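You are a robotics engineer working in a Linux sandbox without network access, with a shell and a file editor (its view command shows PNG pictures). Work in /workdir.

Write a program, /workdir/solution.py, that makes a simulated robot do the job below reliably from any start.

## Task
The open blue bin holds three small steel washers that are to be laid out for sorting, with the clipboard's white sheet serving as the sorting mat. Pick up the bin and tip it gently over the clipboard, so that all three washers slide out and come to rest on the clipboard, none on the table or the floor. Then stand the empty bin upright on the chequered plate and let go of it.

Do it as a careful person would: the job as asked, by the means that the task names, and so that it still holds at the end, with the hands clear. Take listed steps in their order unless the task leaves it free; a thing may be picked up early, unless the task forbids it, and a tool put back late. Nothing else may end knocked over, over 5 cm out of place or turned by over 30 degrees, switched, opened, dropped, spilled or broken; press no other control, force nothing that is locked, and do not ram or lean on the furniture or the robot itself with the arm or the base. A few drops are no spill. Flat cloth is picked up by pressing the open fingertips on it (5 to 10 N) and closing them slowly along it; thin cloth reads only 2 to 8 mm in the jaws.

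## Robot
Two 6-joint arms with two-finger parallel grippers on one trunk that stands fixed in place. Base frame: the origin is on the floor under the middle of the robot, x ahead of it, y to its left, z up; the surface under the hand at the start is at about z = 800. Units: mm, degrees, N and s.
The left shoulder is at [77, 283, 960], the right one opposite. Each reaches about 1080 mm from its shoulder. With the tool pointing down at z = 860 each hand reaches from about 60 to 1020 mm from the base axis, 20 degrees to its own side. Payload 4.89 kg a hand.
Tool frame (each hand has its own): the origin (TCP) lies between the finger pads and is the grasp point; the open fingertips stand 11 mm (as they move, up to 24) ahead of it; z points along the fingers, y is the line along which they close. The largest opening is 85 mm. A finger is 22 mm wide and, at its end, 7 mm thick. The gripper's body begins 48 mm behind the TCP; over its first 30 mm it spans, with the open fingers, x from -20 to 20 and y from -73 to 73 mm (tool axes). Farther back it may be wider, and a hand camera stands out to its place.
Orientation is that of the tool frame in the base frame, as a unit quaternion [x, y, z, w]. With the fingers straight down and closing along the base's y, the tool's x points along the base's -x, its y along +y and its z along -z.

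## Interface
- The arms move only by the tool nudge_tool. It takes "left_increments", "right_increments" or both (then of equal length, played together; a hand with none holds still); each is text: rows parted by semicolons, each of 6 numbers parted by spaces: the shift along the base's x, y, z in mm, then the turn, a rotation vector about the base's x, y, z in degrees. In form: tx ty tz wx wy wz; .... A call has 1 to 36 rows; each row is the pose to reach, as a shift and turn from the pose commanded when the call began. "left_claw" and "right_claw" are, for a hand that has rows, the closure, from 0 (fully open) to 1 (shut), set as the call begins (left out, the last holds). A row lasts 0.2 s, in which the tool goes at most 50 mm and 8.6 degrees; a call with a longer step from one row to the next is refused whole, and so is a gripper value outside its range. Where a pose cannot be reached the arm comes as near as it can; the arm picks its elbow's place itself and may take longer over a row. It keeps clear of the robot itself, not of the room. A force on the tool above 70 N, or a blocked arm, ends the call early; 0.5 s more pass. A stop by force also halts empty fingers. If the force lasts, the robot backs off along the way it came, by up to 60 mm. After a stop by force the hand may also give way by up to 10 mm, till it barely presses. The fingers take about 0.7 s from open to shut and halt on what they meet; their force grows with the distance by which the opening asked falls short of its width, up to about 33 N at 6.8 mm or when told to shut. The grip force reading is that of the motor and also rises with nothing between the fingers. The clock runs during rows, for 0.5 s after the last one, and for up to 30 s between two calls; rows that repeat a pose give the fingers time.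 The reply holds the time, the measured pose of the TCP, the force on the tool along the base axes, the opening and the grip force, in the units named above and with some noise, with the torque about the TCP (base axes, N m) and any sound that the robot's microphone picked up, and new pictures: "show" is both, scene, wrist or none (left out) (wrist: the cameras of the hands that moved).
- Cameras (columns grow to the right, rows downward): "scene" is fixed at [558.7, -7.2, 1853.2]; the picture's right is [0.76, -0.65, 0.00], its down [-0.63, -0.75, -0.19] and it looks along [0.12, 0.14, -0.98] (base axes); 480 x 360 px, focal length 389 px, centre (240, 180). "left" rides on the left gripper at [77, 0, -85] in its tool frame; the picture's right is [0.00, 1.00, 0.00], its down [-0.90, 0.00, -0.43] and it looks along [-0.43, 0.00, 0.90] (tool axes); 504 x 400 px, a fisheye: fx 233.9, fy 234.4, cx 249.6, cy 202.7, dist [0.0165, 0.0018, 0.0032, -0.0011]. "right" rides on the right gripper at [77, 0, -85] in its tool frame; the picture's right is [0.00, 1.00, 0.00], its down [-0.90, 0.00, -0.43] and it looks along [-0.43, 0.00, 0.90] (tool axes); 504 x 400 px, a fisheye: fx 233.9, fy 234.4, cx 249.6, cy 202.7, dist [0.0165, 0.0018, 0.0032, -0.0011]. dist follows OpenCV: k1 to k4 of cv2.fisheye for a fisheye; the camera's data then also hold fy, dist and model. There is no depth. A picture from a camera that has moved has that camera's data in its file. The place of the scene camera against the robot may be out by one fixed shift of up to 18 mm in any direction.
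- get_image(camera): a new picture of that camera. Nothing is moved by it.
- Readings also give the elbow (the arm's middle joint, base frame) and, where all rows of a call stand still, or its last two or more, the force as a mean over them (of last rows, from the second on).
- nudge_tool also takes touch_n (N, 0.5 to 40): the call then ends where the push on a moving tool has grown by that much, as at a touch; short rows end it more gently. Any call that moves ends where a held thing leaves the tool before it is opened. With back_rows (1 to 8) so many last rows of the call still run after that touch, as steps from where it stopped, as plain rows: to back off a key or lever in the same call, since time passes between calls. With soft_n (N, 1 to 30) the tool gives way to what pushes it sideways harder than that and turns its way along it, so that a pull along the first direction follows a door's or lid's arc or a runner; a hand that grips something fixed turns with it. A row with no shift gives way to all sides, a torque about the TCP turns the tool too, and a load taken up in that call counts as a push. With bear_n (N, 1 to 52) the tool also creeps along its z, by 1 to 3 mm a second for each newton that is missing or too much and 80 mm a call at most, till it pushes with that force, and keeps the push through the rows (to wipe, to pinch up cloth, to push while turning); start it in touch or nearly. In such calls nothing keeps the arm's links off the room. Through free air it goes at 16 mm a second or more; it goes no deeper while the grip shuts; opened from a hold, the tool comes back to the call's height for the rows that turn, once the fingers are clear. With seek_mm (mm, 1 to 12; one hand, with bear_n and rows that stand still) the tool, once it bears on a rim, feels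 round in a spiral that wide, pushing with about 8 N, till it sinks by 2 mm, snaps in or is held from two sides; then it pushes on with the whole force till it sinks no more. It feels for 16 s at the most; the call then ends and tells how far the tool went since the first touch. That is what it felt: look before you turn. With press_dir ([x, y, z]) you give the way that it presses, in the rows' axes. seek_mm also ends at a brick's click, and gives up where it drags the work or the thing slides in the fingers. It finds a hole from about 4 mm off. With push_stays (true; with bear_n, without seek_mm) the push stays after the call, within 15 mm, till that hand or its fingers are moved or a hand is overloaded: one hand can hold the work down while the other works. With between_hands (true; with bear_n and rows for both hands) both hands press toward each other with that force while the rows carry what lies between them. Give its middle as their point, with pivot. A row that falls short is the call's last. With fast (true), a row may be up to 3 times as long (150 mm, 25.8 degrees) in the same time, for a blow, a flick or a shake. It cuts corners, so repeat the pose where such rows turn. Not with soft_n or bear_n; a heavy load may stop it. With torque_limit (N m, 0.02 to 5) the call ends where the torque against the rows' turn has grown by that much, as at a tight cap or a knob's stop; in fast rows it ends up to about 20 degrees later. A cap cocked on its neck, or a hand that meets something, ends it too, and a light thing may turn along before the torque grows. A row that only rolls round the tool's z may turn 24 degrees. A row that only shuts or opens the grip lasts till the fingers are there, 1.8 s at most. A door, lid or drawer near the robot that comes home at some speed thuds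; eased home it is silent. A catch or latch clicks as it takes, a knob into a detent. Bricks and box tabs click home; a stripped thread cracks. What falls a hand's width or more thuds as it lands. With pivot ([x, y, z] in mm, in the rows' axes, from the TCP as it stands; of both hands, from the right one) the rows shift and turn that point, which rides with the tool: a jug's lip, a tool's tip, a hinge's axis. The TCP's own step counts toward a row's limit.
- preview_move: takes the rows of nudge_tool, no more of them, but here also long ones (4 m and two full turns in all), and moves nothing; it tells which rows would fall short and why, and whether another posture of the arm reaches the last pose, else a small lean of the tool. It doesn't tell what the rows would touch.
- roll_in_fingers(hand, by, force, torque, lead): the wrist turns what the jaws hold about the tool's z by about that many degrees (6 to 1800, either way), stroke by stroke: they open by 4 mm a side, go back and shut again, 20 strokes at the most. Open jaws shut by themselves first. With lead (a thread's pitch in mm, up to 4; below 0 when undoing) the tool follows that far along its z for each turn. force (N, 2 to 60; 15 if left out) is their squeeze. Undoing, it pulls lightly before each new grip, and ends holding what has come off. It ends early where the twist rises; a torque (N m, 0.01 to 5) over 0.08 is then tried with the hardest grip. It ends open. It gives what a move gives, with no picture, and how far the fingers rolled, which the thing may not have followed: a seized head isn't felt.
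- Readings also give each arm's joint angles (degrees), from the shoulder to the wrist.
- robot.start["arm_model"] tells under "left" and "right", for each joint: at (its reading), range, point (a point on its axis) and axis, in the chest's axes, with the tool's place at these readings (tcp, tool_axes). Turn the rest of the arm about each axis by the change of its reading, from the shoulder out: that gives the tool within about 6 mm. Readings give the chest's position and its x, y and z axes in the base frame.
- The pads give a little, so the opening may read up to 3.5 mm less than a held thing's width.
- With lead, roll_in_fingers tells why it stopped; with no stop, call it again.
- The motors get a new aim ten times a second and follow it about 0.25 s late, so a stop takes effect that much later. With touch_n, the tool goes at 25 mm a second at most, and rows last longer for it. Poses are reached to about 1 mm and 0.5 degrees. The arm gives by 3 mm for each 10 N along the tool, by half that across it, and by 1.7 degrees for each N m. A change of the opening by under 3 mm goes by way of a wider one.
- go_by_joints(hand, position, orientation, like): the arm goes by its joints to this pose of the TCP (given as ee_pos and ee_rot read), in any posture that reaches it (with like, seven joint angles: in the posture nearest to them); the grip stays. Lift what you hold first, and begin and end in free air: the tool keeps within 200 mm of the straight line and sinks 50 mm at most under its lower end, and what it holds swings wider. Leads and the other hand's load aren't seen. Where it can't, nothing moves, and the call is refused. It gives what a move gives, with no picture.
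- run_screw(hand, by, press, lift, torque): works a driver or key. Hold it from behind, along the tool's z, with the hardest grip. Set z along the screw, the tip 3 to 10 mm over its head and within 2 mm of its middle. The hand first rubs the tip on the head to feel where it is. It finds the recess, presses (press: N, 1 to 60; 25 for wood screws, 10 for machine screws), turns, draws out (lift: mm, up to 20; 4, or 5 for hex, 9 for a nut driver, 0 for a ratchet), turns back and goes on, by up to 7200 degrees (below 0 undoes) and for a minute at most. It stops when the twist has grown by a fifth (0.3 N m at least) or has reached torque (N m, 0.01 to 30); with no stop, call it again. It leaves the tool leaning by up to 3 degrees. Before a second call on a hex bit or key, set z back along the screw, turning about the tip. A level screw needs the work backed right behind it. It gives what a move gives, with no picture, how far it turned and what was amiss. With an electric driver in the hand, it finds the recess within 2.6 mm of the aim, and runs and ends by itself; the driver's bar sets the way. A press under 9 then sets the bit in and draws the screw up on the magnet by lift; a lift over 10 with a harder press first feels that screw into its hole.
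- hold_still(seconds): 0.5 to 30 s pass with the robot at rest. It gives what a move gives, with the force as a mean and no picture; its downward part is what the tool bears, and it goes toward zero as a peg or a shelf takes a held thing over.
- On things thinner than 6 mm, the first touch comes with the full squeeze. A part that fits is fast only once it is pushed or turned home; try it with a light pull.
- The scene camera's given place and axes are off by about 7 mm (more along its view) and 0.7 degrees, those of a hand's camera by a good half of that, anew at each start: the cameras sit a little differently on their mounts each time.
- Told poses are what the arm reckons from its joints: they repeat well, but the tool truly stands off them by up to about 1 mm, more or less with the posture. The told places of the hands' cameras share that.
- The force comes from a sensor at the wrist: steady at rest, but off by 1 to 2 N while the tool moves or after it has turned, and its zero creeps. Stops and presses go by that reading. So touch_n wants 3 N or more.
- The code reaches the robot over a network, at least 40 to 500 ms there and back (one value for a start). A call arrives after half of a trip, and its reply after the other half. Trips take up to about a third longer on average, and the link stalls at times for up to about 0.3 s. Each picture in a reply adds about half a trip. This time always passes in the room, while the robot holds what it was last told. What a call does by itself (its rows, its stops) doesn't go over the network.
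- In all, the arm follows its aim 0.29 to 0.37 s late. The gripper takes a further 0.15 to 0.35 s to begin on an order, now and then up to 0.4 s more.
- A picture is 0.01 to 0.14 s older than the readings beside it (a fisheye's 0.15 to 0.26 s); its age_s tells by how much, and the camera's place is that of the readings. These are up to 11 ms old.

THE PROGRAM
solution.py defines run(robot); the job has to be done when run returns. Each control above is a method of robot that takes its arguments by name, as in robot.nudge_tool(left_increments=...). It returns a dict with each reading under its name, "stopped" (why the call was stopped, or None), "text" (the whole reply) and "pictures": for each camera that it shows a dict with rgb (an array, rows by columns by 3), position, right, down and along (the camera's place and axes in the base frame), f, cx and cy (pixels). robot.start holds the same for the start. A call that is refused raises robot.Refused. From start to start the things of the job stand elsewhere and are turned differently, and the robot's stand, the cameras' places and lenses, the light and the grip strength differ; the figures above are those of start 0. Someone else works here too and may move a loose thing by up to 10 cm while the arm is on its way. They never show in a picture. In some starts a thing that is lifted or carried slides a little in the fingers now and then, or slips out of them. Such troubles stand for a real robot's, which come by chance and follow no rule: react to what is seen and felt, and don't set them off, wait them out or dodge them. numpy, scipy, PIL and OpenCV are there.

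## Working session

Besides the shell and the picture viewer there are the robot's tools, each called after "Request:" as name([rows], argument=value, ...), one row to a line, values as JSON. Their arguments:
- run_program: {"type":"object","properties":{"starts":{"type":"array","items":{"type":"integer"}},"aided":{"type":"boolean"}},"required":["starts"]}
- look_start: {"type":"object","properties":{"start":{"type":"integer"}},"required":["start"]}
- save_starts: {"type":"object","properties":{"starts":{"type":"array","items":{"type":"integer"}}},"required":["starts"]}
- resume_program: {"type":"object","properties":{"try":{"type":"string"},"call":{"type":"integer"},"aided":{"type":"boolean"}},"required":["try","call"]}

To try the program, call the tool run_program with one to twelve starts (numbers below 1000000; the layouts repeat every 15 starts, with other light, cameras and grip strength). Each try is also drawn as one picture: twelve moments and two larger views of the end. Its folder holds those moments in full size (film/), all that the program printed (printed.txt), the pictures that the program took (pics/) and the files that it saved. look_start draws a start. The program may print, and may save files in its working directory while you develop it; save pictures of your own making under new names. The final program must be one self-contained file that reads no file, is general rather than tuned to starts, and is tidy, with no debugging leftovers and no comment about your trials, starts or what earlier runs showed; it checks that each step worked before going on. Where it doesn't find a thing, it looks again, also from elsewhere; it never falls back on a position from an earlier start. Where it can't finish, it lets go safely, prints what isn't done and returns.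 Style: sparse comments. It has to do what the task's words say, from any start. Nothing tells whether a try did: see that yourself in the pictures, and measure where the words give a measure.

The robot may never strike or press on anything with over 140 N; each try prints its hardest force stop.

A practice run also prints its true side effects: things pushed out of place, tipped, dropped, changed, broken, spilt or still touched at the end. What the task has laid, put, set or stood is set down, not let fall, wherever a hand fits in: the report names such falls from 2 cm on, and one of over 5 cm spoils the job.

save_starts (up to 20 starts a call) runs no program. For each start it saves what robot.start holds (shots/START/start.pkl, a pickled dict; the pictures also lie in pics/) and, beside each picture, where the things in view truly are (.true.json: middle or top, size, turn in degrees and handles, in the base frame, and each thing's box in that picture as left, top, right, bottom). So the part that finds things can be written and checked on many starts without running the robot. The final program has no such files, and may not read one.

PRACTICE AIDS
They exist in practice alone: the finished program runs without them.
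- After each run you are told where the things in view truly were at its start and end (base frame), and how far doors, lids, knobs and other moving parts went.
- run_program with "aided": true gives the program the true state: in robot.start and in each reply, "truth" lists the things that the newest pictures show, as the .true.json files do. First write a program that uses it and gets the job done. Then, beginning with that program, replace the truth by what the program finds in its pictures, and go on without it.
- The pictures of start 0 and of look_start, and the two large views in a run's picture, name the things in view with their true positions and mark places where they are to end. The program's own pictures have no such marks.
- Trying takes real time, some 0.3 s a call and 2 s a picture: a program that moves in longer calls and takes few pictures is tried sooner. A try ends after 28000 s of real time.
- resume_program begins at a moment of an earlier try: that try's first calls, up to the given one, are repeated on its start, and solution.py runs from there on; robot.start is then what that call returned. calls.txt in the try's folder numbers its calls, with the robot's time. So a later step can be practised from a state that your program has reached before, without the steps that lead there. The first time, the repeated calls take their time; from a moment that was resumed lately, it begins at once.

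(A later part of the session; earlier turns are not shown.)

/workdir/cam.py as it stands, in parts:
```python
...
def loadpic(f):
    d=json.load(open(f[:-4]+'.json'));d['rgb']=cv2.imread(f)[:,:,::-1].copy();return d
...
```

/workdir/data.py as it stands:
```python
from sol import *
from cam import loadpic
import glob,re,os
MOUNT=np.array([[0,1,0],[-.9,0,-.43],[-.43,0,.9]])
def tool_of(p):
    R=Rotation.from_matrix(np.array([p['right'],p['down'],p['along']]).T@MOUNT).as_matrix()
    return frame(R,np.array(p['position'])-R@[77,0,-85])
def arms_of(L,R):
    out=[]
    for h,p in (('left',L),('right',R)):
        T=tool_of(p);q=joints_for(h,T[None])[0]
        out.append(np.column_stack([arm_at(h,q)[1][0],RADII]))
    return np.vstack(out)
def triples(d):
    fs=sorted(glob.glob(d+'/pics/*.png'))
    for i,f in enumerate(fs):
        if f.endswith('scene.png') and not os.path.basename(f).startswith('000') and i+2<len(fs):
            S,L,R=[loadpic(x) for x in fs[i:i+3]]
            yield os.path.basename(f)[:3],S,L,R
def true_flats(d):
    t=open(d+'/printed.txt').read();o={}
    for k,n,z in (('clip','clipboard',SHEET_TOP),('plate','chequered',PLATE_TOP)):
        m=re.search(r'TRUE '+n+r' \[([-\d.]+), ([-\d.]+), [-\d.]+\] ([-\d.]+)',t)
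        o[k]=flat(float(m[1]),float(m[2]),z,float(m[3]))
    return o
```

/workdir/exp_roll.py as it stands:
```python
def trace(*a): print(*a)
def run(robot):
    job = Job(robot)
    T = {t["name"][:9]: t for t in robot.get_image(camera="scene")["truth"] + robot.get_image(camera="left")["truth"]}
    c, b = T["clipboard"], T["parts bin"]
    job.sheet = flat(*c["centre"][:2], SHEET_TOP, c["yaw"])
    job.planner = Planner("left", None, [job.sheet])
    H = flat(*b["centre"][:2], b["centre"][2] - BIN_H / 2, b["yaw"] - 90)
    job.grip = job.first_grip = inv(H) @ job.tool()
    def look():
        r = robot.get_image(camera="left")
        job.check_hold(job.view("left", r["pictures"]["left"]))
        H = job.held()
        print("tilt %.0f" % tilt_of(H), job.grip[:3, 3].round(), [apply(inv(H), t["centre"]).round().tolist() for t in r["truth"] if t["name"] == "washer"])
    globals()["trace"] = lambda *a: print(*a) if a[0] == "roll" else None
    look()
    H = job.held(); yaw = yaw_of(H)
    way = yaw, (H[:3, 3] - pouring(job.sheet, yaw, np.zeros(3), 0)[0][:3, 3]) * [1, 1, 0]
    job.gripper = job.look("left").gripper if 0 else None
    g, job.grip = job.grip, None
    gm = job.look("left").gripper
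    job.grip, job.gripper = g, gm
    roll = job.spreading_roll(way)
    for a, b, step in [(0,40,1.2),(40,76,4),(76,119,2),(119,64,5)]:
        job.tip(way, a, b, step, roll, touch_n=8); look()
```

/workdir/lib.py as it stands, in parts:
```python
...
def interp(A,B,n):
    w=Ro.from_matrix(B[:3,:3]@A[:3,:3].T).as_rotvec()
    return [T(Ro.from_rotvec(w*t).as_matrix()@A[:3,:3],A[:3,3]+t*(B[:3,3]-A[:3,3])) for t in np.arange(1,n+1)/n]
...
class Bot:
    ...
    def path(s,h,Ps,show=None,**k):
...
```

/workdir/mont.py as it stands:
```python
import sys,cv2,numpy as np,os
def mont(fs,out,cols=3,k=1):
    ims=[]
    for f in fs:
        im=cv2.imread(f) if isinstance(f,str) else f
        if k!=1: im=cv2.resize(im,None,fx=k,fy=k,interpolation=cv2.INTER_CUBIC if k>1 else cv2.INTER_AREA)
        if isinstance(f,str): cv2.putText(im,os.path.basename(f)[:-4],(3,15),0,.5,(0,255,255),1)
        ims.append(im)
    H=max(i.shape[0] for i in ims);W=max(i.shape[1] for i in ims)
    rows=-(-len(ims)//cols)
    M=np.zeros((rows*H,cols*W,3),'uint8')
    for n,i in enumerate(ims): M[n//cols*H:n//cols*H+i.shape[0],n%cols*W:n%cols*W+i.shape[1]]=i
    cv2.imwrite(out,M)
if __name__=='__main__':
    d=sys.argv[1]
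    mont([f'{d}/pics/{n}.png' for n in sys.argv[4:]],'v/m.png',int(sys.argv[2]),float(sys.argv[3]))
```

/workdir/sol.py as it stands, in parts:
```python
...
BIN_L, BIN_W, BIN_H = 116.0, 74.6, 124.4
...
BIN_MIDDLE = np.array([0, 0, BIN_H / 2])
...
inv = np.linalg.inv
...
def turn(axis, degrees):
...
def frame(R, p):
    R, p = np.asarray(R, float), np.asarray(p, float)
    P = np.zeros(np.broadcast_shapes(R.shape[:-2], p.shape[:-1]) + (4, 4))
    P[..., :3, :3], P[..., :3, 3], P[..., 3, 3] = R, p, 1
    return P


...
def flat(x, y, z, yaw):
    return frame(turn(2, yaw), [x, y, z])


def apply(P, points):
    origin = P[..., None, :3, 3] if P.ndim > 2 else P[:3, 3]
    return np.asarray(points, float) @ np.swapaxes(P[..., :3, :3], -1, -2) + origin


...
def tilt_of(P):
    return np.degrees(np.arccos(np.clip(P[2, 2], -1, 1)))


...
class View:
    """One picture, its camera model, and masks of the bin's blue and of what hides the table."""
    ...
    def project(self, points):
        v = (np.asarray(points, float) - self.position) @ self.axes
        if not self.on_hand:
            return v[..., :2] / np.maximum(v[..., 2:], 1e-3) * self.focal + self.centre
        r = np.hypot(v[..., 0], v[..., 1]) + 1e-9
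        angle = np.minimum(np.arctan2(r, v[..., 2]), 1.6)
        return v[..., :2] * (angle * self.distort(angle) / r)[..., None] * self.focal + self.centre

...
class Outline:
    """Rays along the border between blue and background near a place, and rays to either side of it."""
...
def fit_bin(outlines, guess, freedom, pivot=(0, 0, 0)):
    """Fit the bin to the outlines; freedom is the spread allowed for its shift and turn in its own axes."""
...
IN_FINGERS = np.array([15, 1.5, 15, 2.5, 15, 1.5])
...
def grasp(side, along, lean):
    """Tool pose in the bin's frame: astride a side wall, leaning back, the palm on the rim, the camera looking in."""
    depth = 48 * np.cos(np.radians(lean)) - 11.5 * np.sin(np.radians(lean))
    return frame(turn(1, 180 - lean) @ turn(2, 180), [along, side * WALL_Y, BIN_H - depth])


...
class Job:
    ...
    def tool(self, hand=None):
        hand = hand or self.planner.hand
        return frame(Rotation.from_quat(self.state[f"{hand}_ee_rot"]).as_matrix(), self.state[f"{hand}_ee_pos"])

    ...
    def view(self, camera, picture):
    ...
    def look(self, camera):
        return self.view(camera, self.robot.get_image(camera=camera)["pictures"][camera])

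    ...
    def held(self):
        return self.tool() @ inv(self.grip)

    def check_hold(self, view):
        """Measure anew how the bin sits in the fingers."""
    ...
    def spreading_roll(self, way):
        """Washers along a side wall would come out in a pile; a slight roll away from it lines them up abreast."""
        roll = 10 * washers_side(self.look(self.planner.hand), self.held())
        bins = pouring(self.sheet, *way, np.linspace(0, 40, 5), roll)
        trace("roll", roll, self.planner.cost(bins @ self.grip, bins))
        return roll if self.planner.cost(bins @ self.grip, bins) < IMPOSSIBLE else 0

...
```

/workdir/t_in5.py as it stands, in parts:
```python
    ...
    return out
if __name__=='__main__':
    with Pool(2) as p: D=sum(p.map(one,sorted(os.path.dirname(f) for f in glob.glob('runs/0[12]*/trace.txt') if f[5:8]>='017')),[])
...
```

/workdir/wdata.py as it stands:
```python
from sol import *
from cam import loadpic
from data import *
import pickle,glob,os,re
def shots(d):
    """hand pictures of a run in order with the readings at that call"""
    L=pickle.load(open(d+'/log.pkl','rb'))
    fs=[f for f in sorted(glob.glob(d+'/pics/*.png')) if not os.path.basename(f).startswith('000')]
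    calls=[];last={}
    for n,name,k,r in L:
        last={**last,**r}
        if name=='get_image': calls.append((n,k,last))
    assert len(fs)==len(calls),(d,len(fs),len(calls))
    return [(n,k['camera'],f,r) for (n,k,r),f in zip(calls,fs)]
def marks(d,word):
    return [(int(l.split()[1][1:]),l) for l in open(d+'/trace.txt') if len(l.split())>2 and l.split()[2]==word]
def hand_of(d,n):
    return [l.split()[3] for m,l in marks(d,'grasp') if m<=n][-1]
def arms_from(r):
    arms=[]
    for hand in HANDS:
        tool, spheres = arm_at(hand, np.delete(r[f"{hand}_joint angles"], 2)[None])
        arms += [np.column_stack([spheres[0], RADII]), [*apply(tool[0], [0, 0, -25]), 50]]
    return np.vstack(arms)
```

Request:
resume_program(try="024_start109", call=34, aided=true)

```text
start 109: the program ran to its end; ended at 107 s after 13 calls; force stops 0; side effects: parts bin blue tipped; parts bin blue is still touched; picture: runs/032_start109/film.png
truly, at the start (base frame, mm): parts bin middle [828.0, -140.0, 862.0], turned 90.0 degrees; clipboard middle [629.0, 187.0, 809.0], turned -126.0 degrees; washer middle [843.0, -160.0, 805.0], turned -90.0 degrees; washer middle [828.0, -120.0, 805.0], turned -90.0 degrees; washer middle [808.0, -150.0, 805.0], turned -90.0 degrees; chequered calibration plate middle [1093.0, 244.0, 810.0], turned 142.0 degrees
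truly, at the end (base frame, mm): parts bin middle [637.0, 156.0, 968.0], turned -142.0 degrees; clipboard middle [629.0, 187.0, 809.0], turned -126.0 degrees; washer middle [577.0, 162.0, 806.0], turned 69.0 degrees; washer middle [649.0, 223.0, 806.0], turned 38.0 degrees; chequered calibration plate middle [1093.0, 244.0, 810.0], turned 142.0 degrees; camera swivel middle [530.0, -731.0, 1404.0], turned to -0.0 degrees (shut -75.0, open 30.0)
truly, parts that move: camera swivel turns from -75 (shut) to 30 (open) degrees: -0 at the start, -0 to -0 on the way, -0 at the end
tilt 3 [-40. -72.  96.] [[30.0, 33.0, -0.0], [5.0, 38.0, -2.0], [-14.0, 24.0, -2.0]]
roll 10.0 0.16796762132616766
tilt 41 [-41. -71. 105.] [[102.0, -36.0, 3.0], [103.0, -5.0, 3.0], [101.0, -59.0, 4.0]]
tilt 76 [-42. -71. 106.] [[102.0, -35.0, 4.0], [102.0, -6.0, 3.0], [100.0, -60.0, 4.0]]
tilt 116 [-44. -71. 107.] [[131.0, -19.0, 103.0], [133.0, 51.0, 101.0], [131.0, -43.0, 104.0]]
tilt 56 [-43. -71. 109.] [[158.0, 44.0, 2.0], [161.0, -50.0, 5.0]]
```

```bash
cd /workdir && sed -i 's/roll = 10 \* washers_side/roll = 6.5 * washers_side/' src/g_job.py && python3 - <<'E'
s=open('exp_roll.py').read()
s=s.replace('''    job.grip = job.first_grip = inv(H) @ job.tool()
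''','''    H = flat(*b["centre"][:2], b["centre"][2] - BIN_H / 2, b["yaw"] - 90)
    job.grip = job.first_grip = inv(H) @ job.tool()
    print("start", b, job.grip[:3, 3].round(), tilt_of(job.grip))
''')
s=s.replace('''        job.check_hold(job.view("left", r["pictures"]["left"]))
        H = job.held()
''','''        b = [t for t in r["truth"] if "parts bin" in t["name"]][0]
        job.gripper = GM[0]
        job.check_hold(job.view("left", r["pictures"]["left"]))
        H = job.held()
''')
s=s.replace('''    look()
    H = job.held(); yaw''','''    g, job.grip = job.grip, None
    v = job.look("left"); m = v.gripper.copy(); m[:215] = False
    GM = [m]; job.grip = g
    look()
    H = job.held(); yaw''')
a=s.index("    job.gripper = job.look(");b=s.index("    roll = job.spr")
s=s[:a]+s[b:]
open('exp_roll.py','w').write(s)
E
sh build.sh && cat sol.py exp_roll.py > solution.py
```

```text
(no output)
```

Request:
resume_program(try="025_start116", call=38, aided=true)

```text
start 116: the program ran to its end; ended at 89 s after 13 calls; force stops 0; side effects: parts bin blue tipped; parts bin blue is still touched; picture: runs/033_start116/film.png
truly, at the start (base frame, mm): parts bin middle [780.0, -9.0, 862.0], turned 90.0 degrees; clipboard middle [693.0, 473.0, 809.0], turned 41.0 degrees; washer middle [795.0, -29.0, 805.0], turned -90.0 degrees; washer middle [780.0, 11.0, 805.0], turned -90.0 degrees; washer middle [760.0, -19.0, 805.0], turned -90.0 degrees; chequered calibration plate middle [1073.0, 341.0, 810.0], turned 88.0 degrees
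truly, at the end (base frame, mm): parts bin middle [732.0, 409.0, 976.0], turned -150.0 degrees; clipboard middle [693.0, 473.0, 809.0], turned 41.0 degrees; washer middle [732.0, 479.0, 806.0], turned 75.0 degrees; washer middle [693.0, 456.0, 806.0], turned 137.0 degrees; washer middle [658.0, 437.0, 806.0], turned -127.0 degrees; chequered calibration plate middle [1073.0, 341.0, 810.0], turned 88.0 degrees; camera swivel middle [580.0, -681.0, 1404.0], turned to -0.0 degrees (shut -75.0, open 30.0); depth camera middle [599.0, -670.0, 1475.0], turned to 20.0 degrees (shut 0.0, open 35.0); upper clamp knob middle [639.0, -646.0, 1109.0], turned to 0.0 degrees (shut 0.0, open 180.0)
truly, parts that move: camera swivel turns from -75 (shut) to 30 (open) degrees: -0 at the start, -0 to -0 on the way, -0 at the end; depth camera turns from 0 (shut) to 35 (open) degrees: 20 at the start, 20 to 20 on the way, 20 at the end; upper clamp knob turns from 0 (shut) to 180 (open) degrees: 0 at the start, 0 to 0 on the way, 0 at the end
start {'name': 'parts bin', 'centre': [718.0, 435.0, 924.0], 'size': [150.0, 235.0, 125.0], 'yaw': -148.0, 'tilt': 1, 'foot_top_z': [858.0, 990.0], 'handles': [[658.0, 532.0, 928.0]]} [-18.  72. 105.] 140.18644327145373
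tilt 1 [-17.  74. 111.] [[53.0, -51.0, 10.0], [25.0, -53.0, 10.0], [-4.0, -50.0, 11.0]]
roll -6.5 0.07926824625147492
tilt 40 [-18.  73. 111.] [[101.0, -31.0, 11.0], [100.0, 19.0, 12.0], [101.0, 60.0, 12.0]]
tilt 75 [-18.  73. 111.] [[101.0, -30.0, 12.0], [101.0, 16.0, 12.0], [101.0, 62.0, 13.0]]
tilt 119 [-17.  74. 110.] [[135.0, -34.0, 111.0], [135.0, 12.0, 111.0], [134.0, 51.0, 113.0]]
tilt 64 [-17.  73. 110.] [[180.0, -33.0, 49.0], [180.0, 12.0, 49.0], [180.0, 52.0, 51.0]]
```

Request:
resume_program(try="024_start106", call=95, aided=true)

```text
start 106: the program ran to its end; ended at 171 s after 13 calls; force stops 0; side effects: parts bin blue tipped; parts bin blue is still touched; picture: runs/034_start106/film.png
truly, at the start (base frame, mm): parts bin middle [730.0, -271.0, 862.0], turned 90.0 degrees; clipboard middle [581.0, 13.0, 809.0], turned 0.0 degrees; washer middle [745.0, -291.0, 805.0], turned -90.0 degrees; washer middle [730.0, -251.0, 805.0], turned -90.0 degrees; washer middle [710.0, -281.0, 805.0], turned -90.0 degrees; chequered calibration plate middle [914.0, 101.0, 810.0], turned -26.0 degrees; upper clamp knob middle [589.0, -646.0, 1109.0], turned to 0.0 degrees (shut 0.0, open 180.0)
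truly, at the end (base frame, mm): parts bin middle [562.0, -66.0, 967.0], turned 161.0 degrees; clipboard middle [581.0, 13.0, 809.0], turned 0.0 degrees; washer middle [560.0, -12.0, 806.0], turned 65.0 degrees; washer middle [548.0, -1.0, 809.0], turned 4.0 degrees; washer middle [533.0, 2.0, 806.0], turned 83.0 degrees; chequered calibration plate middle [914.0, 101.0, 810.0], turned -26.0 degrees; camera swivel middle [530.0, -681.0, 1404.0], turned to -0.0 degrees (shut -75.0, open 30.0); depth camera middle [549.0, -670.0, 1475.0], turned to 20.0 degrees (shut 0.0, open 35.0); upper clamp knob middle [589.0, -646.0, 1109.0], turned to 0.0 degrees (shut 0.0, open 180.0)
truly, parts that move: upper clamp knob turns from 0 (shut) to 180 (open) degrees: 0 at the start, 0 to 0 on the way, 0 at the end; camera swivel turns from -75 (shut) to 30 (open) degrees: -0 at the start, -0 to -0 on the way, -0 at the end; depth camera turns from 0 (shut) to 35 (open) degrees: 20 at the start, 20 to 20 on the way, 20 at the end
start {'name': 'parts bin', 'centre': [564.0, -31.0, 925.0], 'size': [150.0, 235.0, 125.0], 'yaw': 153.0, 'tilt': 1, 'foot_top_z': [862.0, 989.0], 'handles': [[616.0, 71.0, 928.0]]} [-20.  73.  94.] 142.04473921630878
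tilt 6 [-5. 69. 84.] [[36.0, -68.0, 6.0], [31.0, -44.0, 4.0], [-3.0, -62.0, 7.0]]
roll -6.5 0.11825219757235055
tilt 41 [-11.  68.  87.] [[108.0, 14.0, -2.0], [109.0, 37.0, -5.0], [86.0, 38.0, -5.0]]
tilt 76 [-10.  67.  91.] [[107.0, 15.0, -1.0], [109.0, 39.0, -3.0], [85.0, 39.0, -2.0]]
tilt 119 [-10.  67.  90.] [[142.0, 16.0, 95.0], [137.0, 31.0, 99.0], [141.0, 46.0, 97.0]]
tilt 64 [-10.  67.  91.] [[174.0, 13.0, 34.0], [173.0, 28.0, 40.0], [175.0, 43.0, 36.0]]
```

Request:
resume_program(try="024_start109", call=34, aided=true)

```text
start 109: the program ran to its end; ended at 107 s after 13 calls; force stops 0; side effects: parts bin blue tipped; parts bin blue is still touched; picture: runs/035_start109/film.png
truly, at the start (base frame, mm): parts bin middle [828.0, -140.0, 862.0], turned 90.0 degrees; clipboard middle [629.0, 187.0, 809.0], turned -126.0 degrees; washer middle [843.0, -160.0, 805.0], turned -90.0 degrees; washer middle [828.0, -120.0, 805.0], turned -90.0 degrees; washer middle [808.0, -150.0, 805.0], turned -90.0 degrees; chequered calibration plate middle [1093.0, 244.0, 810.0], turned 142.0 degrees
truly, at the end (base frame, mm): parts bin middle [641.0, 149.0, 972.0], turned -142.0 degrees; clipboard middle [629.0, 187.0, 809.0], turned -126.0 degrees; washer middle [603.0, 170.0, 808.0], turned 56.0 degrees; washer middle [588.0, 155.0, 806.0], turned 72.0 degrees; washer middle [637.0, 202.0, 806.0], turned -66.0 degrees; chequered calibration plate middle [1093.0, 244.0, 810.0], turned 142.0 degrees; camera swivel middle [530.0, -731.0, 1404.0], turned to -0.0 degrees (shut -75.0, open 30.0)
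truly, parts that move: camera swivel turns from -75 (shut) to 30 (open) degrees: -0 at the start, -0 to -0 on the way, -0 at the end
start {'name': 'parts bin', 'centre': [550.0, 207.0, 915.0], 'size': [150.0, 235.0, 125.0], 'yaw': -143.0, 'tilt': 2, 'foot_top_z': [848.0, 983.0], 'handles': [[481.0, 298.0, 914.0]]} [-39. -73. 105.] 140.45502249501138
tilt 2 [-39. -73.  99.] [[29.0, 32.0, 1.0], [4.0, 38.0, 0.0], [-15.0, 23.0, 0.0]]
roll 6.5 0.11412409279686934
tilt 40 [-41. -71. 101.] [[102.0, 14.0, 2.0], [103.0, 40.0, 2.0], [101.0, -35.0, 4.0]]
tilt 76 [-42. -71. 101.] [[102.0, 16.0, 3.0], [103.0, 40.0, 3.0], [101.0, -33.0, 4.0]]
tilt 113 [-42. -71. 101.] [[136.0, 27.0, 82.0], [139.0, 48.0, 81.0], [136.0, -20.0, 87.0]]
tilt 64 [-41. -71. 101.] [[166.0, 18.0, 23.0], [167.0, 39.0, 20.0], [170.0, -29.0, 26.0]]
```

```bash
cd /workdir && python3 final.py >/dev/null; python3 -c "import mujoco" ; ls runs/034_start106/pics | head -20; cat > t_fit106.py <<'E'
from wdata import *
from mont import mont
d='runs/024_start106'
S={s[0]:s for s in shots(d)}
closed=S[85];s=S[94]
print(closed[1],s[1])
v0=View(loadpic(closed[2]),arms_from(closed[3]))
tool=frame(Rotation.from_quat(s[3]['left_ee_rot']).as_matrix(),s[3]['left_ee_pos'])
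G=grasp(1,-17,38)
v1=View(loadpic(s[2]),arms_from(s[3]));m=v1.gripper.copy();m[:215]=False
ims=[]
for name,g in (('real',v0.gripper),('none',None),('harness',m)):
    v=View(loadpic(s[2]),arms_from(s[3]),g)
    H=tool@inv(G);o=Outline(v,apply(H,BIN_MIDDLE),400)
    P,q=fit_bin([o],H,IN_FINGERS,G[:3,3])
    g2=inv(P)@tool
    print(name,q,g2[:3,3].round(),tilt_of(g2),len(o.border))
    im=v.rgb[:,:,::-1].astype('uint8').copy()
    im[v.unsure]=(im[v.unsure]*0.5+[0,60,0]).astype('uint8')
    for u in v.project(v.position+o.border*100): cv2.circle(im,tuple(map(int,u)),1,(0,0,255),-1)
    ims.append(im)
mont(ims,'v/m.png',3)
E
python3 t_fit106.py
```

```text
117_right.json
117_right.png
118_scene.json
118_scene.png
119_left.json
119_left.png
120_left.json
120_left.png
121_left.json
121_left.png
122_left.json
122_left.png
125_left.json
125_left.png
127_left.json
127_left.png
130_left.json
130_left.png
132_left.json
132_left.png
left left
real 0.9500510082052432 [-17.  66.  94.] 142.284215297538 259
none 0.9392811992053458 [-16.  66.  94.] 142.38699890126227 245
harness 0.9498721077235175 [-17.  66.  94.] 142.28845286477397 258
```

View /workdir/v/m.png

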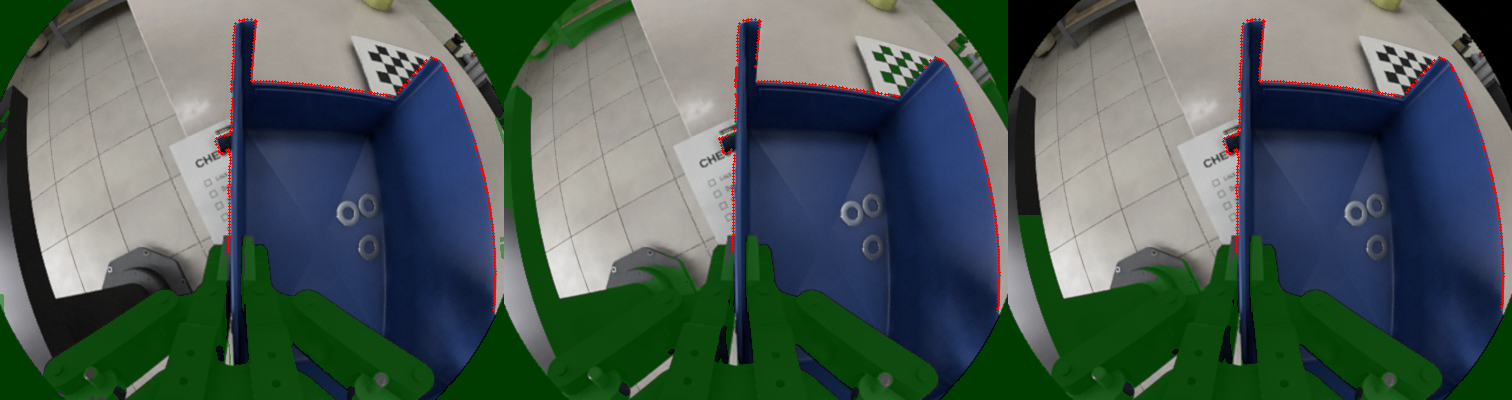

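```bash
cd /workdir && cat > t_hold2.py <<'E'
from wdata import *
E=[]
for f in sorted(glob.glob('runs/0[12]*/log.pkl')):
    d=os.path.dirname(f)
    if d[5:8]<'019' or not os.path.exists(d+'/trace.txt'): continue
    L=pickle.load(open(f,'rb'));B={}
    for n,name,k,r in L:
        t=[x for x in r.get('truth') or [] if 'parts bin' in x['name']]
        if t: B[n]=t[0]
    for m,l in marks(d,'hold'):
        g=re.search(r'<([-\d]+) ([-\d]+) ([-\d.]+) y([-\d.]+) t([-\d.]+) r([-\d.]+)>',l)
        ms=[k for k in (m,m-1,m-2) if k in B]
        if not g or not ms: continue
        x,y,z,yaw,t,r=map(float,g.groups());b=B[ms[0]]
        if t<8: continue
        H=frame(turn(2,yaw)@turn(1,t),[x,y,z])
        e=apply(H,BIN_MIDDLE)-b['centre']
        E.append((abs(t-b['tilt']),d[5:],m,float(l.split()[3]),t,b['tilt'],e.round().tolist()))
E.sort(reverse=True)
print(len(E),np.percentile([e[0] for e in E],[50,90,97,99]),np.percentile([abs(e[-1][2]) for e in E],[50,90,97,99]))
print(*E[:14],sep='\n')
E
python3 t_hold2.py
```

```text
177 [0.4  1.2  1.6  2.52] [2. 5. 7. 7.]
(141.8, '024_start102', 13, 1.0, 141.8, 0, [-706.0, 43.0, -880.0])
(2.8999999999999986, '019_start47', 32, 0.79, 21.1, 24, [-28.0, 17.0, -2.0])
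(2.3999999999999986, '019_start55', 113, 0.89, 41.4, 39, [-3.0, 3.0, -1.0])
(2.0, '019_start55', 117, 0.9, 76.0, 74, [-1.0, 0.0, -4.0])
(1.7000000000000028, '019_start53', 33, 0.95, 71.7, 70, [-1.0, 1.0, -6.0])
(1.5999999999999943, '021_start49', 90, 0.94, 119.6, 118, [-1.0, -1.0, -3.0])
(1.5999999999999943, '019_start56', 24, 0.96, 75.4, 77, [-1.0, -2.0, 0.0])
(1.5, '019_start53', 29, 0.99, 74.5, 73, [-1.0, 1.0, -7.0])
(1.5, '019_start52', 29, 0.96, 76.5, 75, [-3.0, 2.0, -4.0])
(1.4000000000000057, '019_start56', 28, 0.96, 75.6, 77, [0.0, -2.0, 1.0])
(1.4000000000000057, '019_start55', 58, 0.9, 76.4, 75, [-1.0, -1.0, -3.0])
(1.3999999999999986, '019_start52', 21, 0.96, 40.4, 39, [-3.0, 5.0, -1.0])
(1.2999999999999972, '024_start109', 42, 1.0, 76.3, 75, [1.0, 1.0, -1.0])
(1.2999999999999972, '021_start49', 94, 0.94, 125.3, 124, [0.0, 1.0, -3.0])
```

```bash
cd /workdir && cat > sim2d.py <<'E'
import numpy as np
G=9810.;R=12.;FX=113.;WY=72.-1;K=2e5;C=500.
def sim(p,tilt,roll,T,mu,muw,dt=5e-4):
    """p (n,3,2); tilt(t), roll(t) in degrees -> arrays over cases"""
    p=p.copy();v=np.zeros_like(p);w=np.zeros(p.shape[:2]);I=90.;c=10.
    mu=np.broadcast_to(mu,(len(p),))[:,None];muw=np.broadcast_to(muw,(len(p),))[:,None]
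    for t in np.arange(0,T,dt):
        a=np.radians(tilt(t));r=np.radians(roll(t))*np.ones(len(p))
        F=np.zeros_like(p);F[...,0]=(G*np.sin(a)*np.cos(r))[:,None];F[...,1]=(-G*np.sin(r))[:,None]
        tau=np.zeros_like(w)
        for n,d in (((1,0),FX),((0,1),WY),((0,-1),WY)):
            n=np.array(n,float);tg=np.array([-n[1],n[0]])
            pen=p@n+R-d;N=np.maximum(K*pen+C*(v@n),0)*(pen>0)
            s=v@tg+w*R;f=-np.clip(s*500,-muw*N,muw*N)
            F+=-N[...,None]*n+f[...,None]*tg;tau+=f*R
        for i,j in((0,1),(0,2),(1,2)):
            d=p[:,j]-p[:,i];L=np.hypot(d[:,0],d[:,1]);n=d/L[:,None];tg=np.stack([-n[:,1],n[:,0]],1)
            dv=v[:,i]-v[:,j];pen=2*R-L;N=np.maximum(K/2*pen+C/2*(dv*n).sum(1),0)*(pen>0)
            s=(dv*tg).sum(1)+(w[:,i]+w[:,j])*R;f=-np.clip(s*250,-muw[:,0]*N,muw[:,0]*N)
            Fi=-N[:,None]*n+f[:,None]*tg
            F[:,i]+=Fi;F[:,j]-=Fi;tau[:,i]+=f*R;tau[:,j]+=f*R
        v+=F*dt;w+=tau/I*dt
        sp=np.sqrt((v**2).sum(-1)+(c*w)**2)+1e-9
        k=np.maximum(0,1-mu*(G*np.cos(a)*np.cos(r))[:,None]*dt/sp)
        v*=k[...,None];w*=k;p+=v*dt
    return p
def run(p,rho,knots,rate,mu,muw):
    T1=40/rate
    tilt=lambda t:np.interp(t,(0,T1,T1+.5,T1+2.3),(0,40,40,76))
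    return sim(p,tilt,lambda t:rho*np.interp(tilt(t),knots,(0,1,1,0)),T1+2.8,mu,muw)
if __name__=='__main__':
    A=[[53,-51],[24,-53],[-4,-50]];B=[[27,31],[2,37],[-16,23]];Dd=[[15,-20],[-20,-10],[0,20]];Cc=[[35,-56],[29,-32],[-4,-52]]
    mus=np.repeat([.15,.2,.25,.3,.35],2);mw=np.tile([.2,.4],5)
    for name,p,rho,kn,rate,real in (('def',Dd,0,(0,10,25,32),18,'-25 0 25'),('106',Cc,0,(0,10,25,32),18,'-59 -46^ -31'),('A5',A,-5,(0,12,40,60),18,'-40 -39^ 22'),('A10',A,-10,(0,12,40,60),18,'12 36 60'),('A10s',A,-10,(0,10,28,40),16,'-5 38 61'),('A10slow',A,-10,(0,10,25,32),6,'12 37 61'),('A6.5',A,-6.5,(0,10,25,32),6,'-30 16 62'),('B10',B,10,(0,10,25,32),6,'-60 -35 -6'),('B6.5',B,6.5,(0,10,25,32),6,'-33 16 40')):
        q=run(np.array([p]*10,float),rho,kn,rate,mus,mw)
        print('%-8s'%name,'%-13s'%real,' | '.join(' '.join('%d%s'%(y,'^'*int(x<90)) for x,y in sorted(c.tolist(),key=lambda a:a[1])) for c in q))
E
time python3 sim2d.py
```

```text
def      -25 0 25      -23 0 24 | -24 0 23 | -23 0 24 | -24 0 23 | -23 0 24 | -24 0 23 | -23 0 24 | -24 0 23 | -23 0 24 | -24 0 23
106      -59 -46^ -31  -59 -30 14 | -59 -40^ -21 | -59 -29 19 | -59 -42^ -25 | -59 -30 13 | -59 -43^ -27 | -59 -31 3 | -59 -43^ -28 | -59 -42^ -26 | -58 -44^ -29
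A5       -40 -39^ 22   -28 7 31 | -28 8 35 | -33 -32^ 7 | -33 -31^ 7 | -36^ -36 -1 | -36^ -36 0 | -38^ -38 -1 | -38^ -38 -1 | -41^ -39 -6 | -41^ -39 -5
A10      12 36 60      27 51 59^ | 27 51 59^ | 0 35 59 | 4 35 59 | -13 26 59 | -12 26 59 | -20 11 39 | -20 11 42 | -25 0 28 | -25 -1 23
A10s     -5 38 61      -37 25 59 | 28 43^ 59 | 3 34 58 | 7 35 59 | -12 26 59 | -11 27 59 | -20 10 37 | -20 11 41 | -27 1 30 | -26 -2 23
A10slow  12 37 61      35 58^ 59 | 35 58^ 59 | 10 34 58 | 10 34 58 | -7 27 59 | -7 26 59 | -17 11 35 | -17 9 33 | -23 -21^ 11 | -23 -19^ 11
A6.5     -30 16 62     -11 25 58 | -10 28 59 | -22 3 31 | -21 2 27 | -28 -27^ 9 | -28 -27^ 2 | -32^ -32 3 | -32^ -32 5 | -35^ -34 2 | -35^ -34 5
B10      -60 -35 -6    -59 -58^ -35 | -59 -58^ -35 | -59 -58^ -35 | -59 -58^ -34 | -59 -35 -7 | -59 -35 -2 | -58 -20 7 | -59 -20 9 | -49 -11 16 | -49 -11 17
B6.5     -33 16 40     -59 -35 -10 | -59 -35 -9 | -50 -16 9 | -50 -15 11 | -40 -4 22 | -40 -3 23 | -30 1 28 | -28 2 28 | -22 5 33 | -22 5 34
real	0m23.315s
user	0m23.381s
sys	0m0.012s
```

```bash
cd /workdir && ls && wc -l solution.py final_v2.py && diff final_v2.py solution.py; cat sim2d.py
```

```text
build.sh
cam.py
data.py
dev_hooks.py
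dev_tail.py
exp1.py
exp2.py
exp_roll.py
final.py
final_v1.py
final_v2.py
hook.py
kin0.py
lib.py
mc_bin.txt
mc_fall.txt
mc_plate.txt
mc_sheet.txt
mont.py
pics
runs
shots
sim2d.py
sol.py
solution.py
src
src_v1
src_v2
src_v3
src_v4
start0
summ.py
t_bin.py
t_cal.py
t_dbg.py
t_fit.py
t_fit106.py
t_flat.py
t_hold.py
t_hold2.py
t_in.py
t_in2.py
t_in3.py
t_in4.py
t_in5.py
t_in6.py
t_in7.py
t_lift.py
t_mc.py
t_ov.py
t_ov2.py
t_plan.py
t_re.py
t_top.py
t_track.py
t_vis.py
t_w4.py
t_w5.py
t_w6.py
t_wash.py
t_wash2.py
t_wash3.py
v
viz.py
wdata.py
  1227 solution.py
  1206 final_v2.py
  2433 total
303,304c303,304
< def count_washers(view, sheet):
<     """Number of rings of a washer's size on the sheet, up to three, told by the direction of their two edges."""
---
> def find_washers(view, image, surface, area, covered):
>     """Places of up to three washers in an area of a surface, told by the direction of their two round edges."""
306,309c306,308
<     points = apply(sheet, (local + [0, 0, 2]).reshape(-1, 3)).reshape(local.shape)
<     in_bin = cv2.morphologyEx(view.blue.astype(np.uint8), cv2.MORPH_CLOSE, disc(15))
<     gy, gx = np.gradient(np.log(cv2.GaussianBlur(top_view(view, points)[0], (0, 0), 0.6)))
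<     edges = (gx + 1j * gy) ** 2 / (gx ** 2 + gy ** 2 + 0.012 ** 2) * (view.sample(in_bin, points, 1) < 0.1)
---
>     points = apply(surface, local + [0, 0, 2])
>     gy, gx = np.gradient(np.log(cv2.GaussianBlur(view.sample(image, points) + 8, (0, 0), 0.6)))
>     edges = (gx + 1j * gy) ** 2 / (gx ** 2 + gy ** 2 + 0.012 ** 2) * (view.sample(covered, points, 1) < 0.1)
313,314c312,313
<     free = np.ones(edges.shape)
<     for count in range(3):
---
>     free, found = np.ones(edges.shape), []
>     while len(found) < 3:
317c316
<         _, best, _, middle = cv2.minMaxLoc(score * within(local, -SHEET[0], SHEET[0], -SHEET[1], CLIP[2] - 22))
---
>         _, best, _, middle = cv2.minMaxLoc(score * within(local, *area))
319c318,319
<             return count
---
>             break
>         found.append(local[middle[::-1]])
321c321,335
<     return 3
---
>     return found
> 
> 
> def count_washers(view, sheet):
>     in_bin = cv2.morphologyEx(view.blue.astype(np.uint8), cv2.MORPH_CLOSE, disc(15))
>     area = -SHEET[0], SHEET[0], -SHEET[1], CLIP[2] - 22
>     return len(find_washers(view, view.rgb.mean(2), sheet, area, in_bin))
> 
> 
> def washers_side(view, held):
>     """The side of the bin, 1 or -1, where the washers have gathered; 0 if they lie about its middle."""
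>     area = -55, BIN_L - 10, 10 - WALL_Y, WALL_Y - 10
>     found = find_washers(view, view.rgb[..., 0], held @ shift(z=4), area, view.gripper)
>     across = np.mean([p[1] for p in found]) if len(found) > 1 else 0
>     return np.sign(across) * (abs(across) > 18)
558c572
< def pouring(sheet, yaw, lag, tilts):
---
> def pouring(sheet, yaw, lag, tilts, roll=0.0):
561c575
<     R = turn(2, yaw) @ turn(1, tilts)
---
>     R = turn(2, yaw) @ turn(0, np.interp(tilts, (0, 10, 25, 32), (0, roll, roll, 0))) @ turn(1, tilts)
1080c1094
<     def tip(self, way, first, last, step, lift=0.0, dwell=0, **guards):
---
>     def tip(self, way, first, last, step, roll=0.0, lift=0.0, dwell=0, **guards):
1082c1096
<         return self.carry(shift(z=lift) @ pouring(self.sheet, *way, tilts), mm=30, **guards)
---
>         return self.carry(shift(z=lift) @ pouring(self.sheet, *way, tilts, roll), mm=30, **guards)
1091a1106,1111
>     def spreading_roll(self, way):
>         """Washers along a side wall would come out in a pile; a slight roll away from it lines them up abreast."""
>         roll = 6.5 * washers_side(self.look(self.planner.hand), self.held())
>         bins = pouring(self.sheet, *way, np.linspace(0, 40, 5), roll)
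>         return roll if self.planner.cost(bins @ self.grip, bins) < IMPOSSIBLE else 0
> 
1094a1115
>         roll = self.spreading_roll(way)
1096c1117
<             stopped = self.tip(way, first, last, 4, touch_n=8)
---
>             stopped = self.tip(way, first, last, 4, roll, touch_n=8)
import numpy as np
G=9810.;R=12.;FX=113.;WY=72.-1;K=2e5;C=500.
def sim(p,tilt,roll,T,mu,muw,dt=5e-4):
    """p (n,3,2); tilt(t), roll(t) in degrees -> arrays over cases"""
    p=p.copy();v=np.zeros_like(p);w=np.zeros(p.shape[:2]);I=90.;c=10.
    mu=np.broadcast_to(mu,(len(p),))[:,None];muw=np.broadcast_to(muw,(len(p),))[:,None]
    for t in np.arange(0,T,dt):
        a=np.radians(tilt(t));r=np.radians(roll(t))*np.ones(len(p))
        F=np.zeros_like(p);F[...,0]=(G*np.sin(a)*np.cos(r))[:,None];F[...,1]=(-G*np.sin(r))[:,None]
        tau=np.zeros_like(w)
        for n,d in (((1,0),FX),((0,1),WY),((0,-1),WY)):
            n=np.array(n,float);tg=np.array([-n[1],n[0]])
            pen=p@n+R-d;N=np.maximum(K*pen+C*(v@n),0)*(pen>0)
            s=v@tg+w*R;f=-np.clip(s*500,-muw*N,muw*N)
            F+=-N[...,None]*n+f[...,None]*tg;tau+=f*R
        for i,j in((0,1),(0,2),(1,2)):
            d=p[:,j]-p[:,i];L=np.hypot(d[:,0],d[:,1]);n=d/L[:,None];tg=np.stack([-n[:,1],n[:,0]],1)
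            dv=v[:,i]-v[:,j];pen=2*R-L;N=np.maximum(K/2*pen+C/2*(dv*n).sum(1),0)*(pen>0)
            s=(dv*tg).sum(1)+(w[:,i]+w[:,j])*R;f=-np.clip(s*250,-muw[:,0]*N,muw[:,0]*N)
            Fi=-N[:,None]*n+f[:,None]*tg
            F[:,i]+=Fi;F[:,j]-=Fi;tau[:,i]+=f*R;tau[:,j]+=f*R
        v+=F*dt;w+=tau/I*dt
        sp=np.sqrt((v**2).sum(-1)+(c*w)**2)+1e-9
        k=np.maximum(0,1-mu*(G*np.cos(a)*np.cos(r))[:,None]*dt/sp)
        v*=k[...,None];w*=k;p+=v*dt
    return p
def run(p,rho,knots,rate,mu,muw):
    T1=40/rate
    tilt=lambda t:np.interp(t,(0,T1,T1+.5,T1+2.3),(0,40,40,76))
    return sim(p,tilt,lambda t:rho*np.interp(tilt(t),knots,(0,1,1,0)),T1+2.8,mu,muw)
if __name__=='__main__':
    A=[[53,-51],[24,-53],[-4,-50]];B=[[27,31],[2,37],[-16,23]];Dd=[[15,-20],[-20,-10],[0,20]];Cc=[[35,-56],[29,-32],[-4,-52]]
    mus=np.repeat([.15,.2,.25,.3,.35],2);mw=np.tile([.2,.4],5)
    for name,p,rho,kn,rate,real in (('def',Dd,0,(0,10,25,32),18,'-25 0 25'),('106',Cc,0,(0,10,25,32),18,'-59 -46^ -31'),('A5',A,-5,(0,12,40,60),18,'-40 -39^ 22'),('A10',A,-10,(0,12,40,60),18,'12 36 60'),('A10s',A,-10,(0,10,28,40),16,'-5 38 61'),('A10slow',A,-10,(0,10,25,32),6,'12 37 61'),('A6.5',A,-6.5,(0,10,25,32),6,'-30 16 62'),('B10',B,10,(0,10,25,32),6,'-60 -35 -6'),('B6.5',B,6.5,(0,10,25,32),6,'-33 16 40')):
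        q=run(np.array([p]*10,float),rho,kn,rate,mus,mw)
        print('%-8s'%name,'%-13s'%real,' | '.join(' '.join('%d%s'%(y,'^'*int(x<90)) for x,y in sorted(c.tolist(),key=lambda a:a[1])) for c in q))
```

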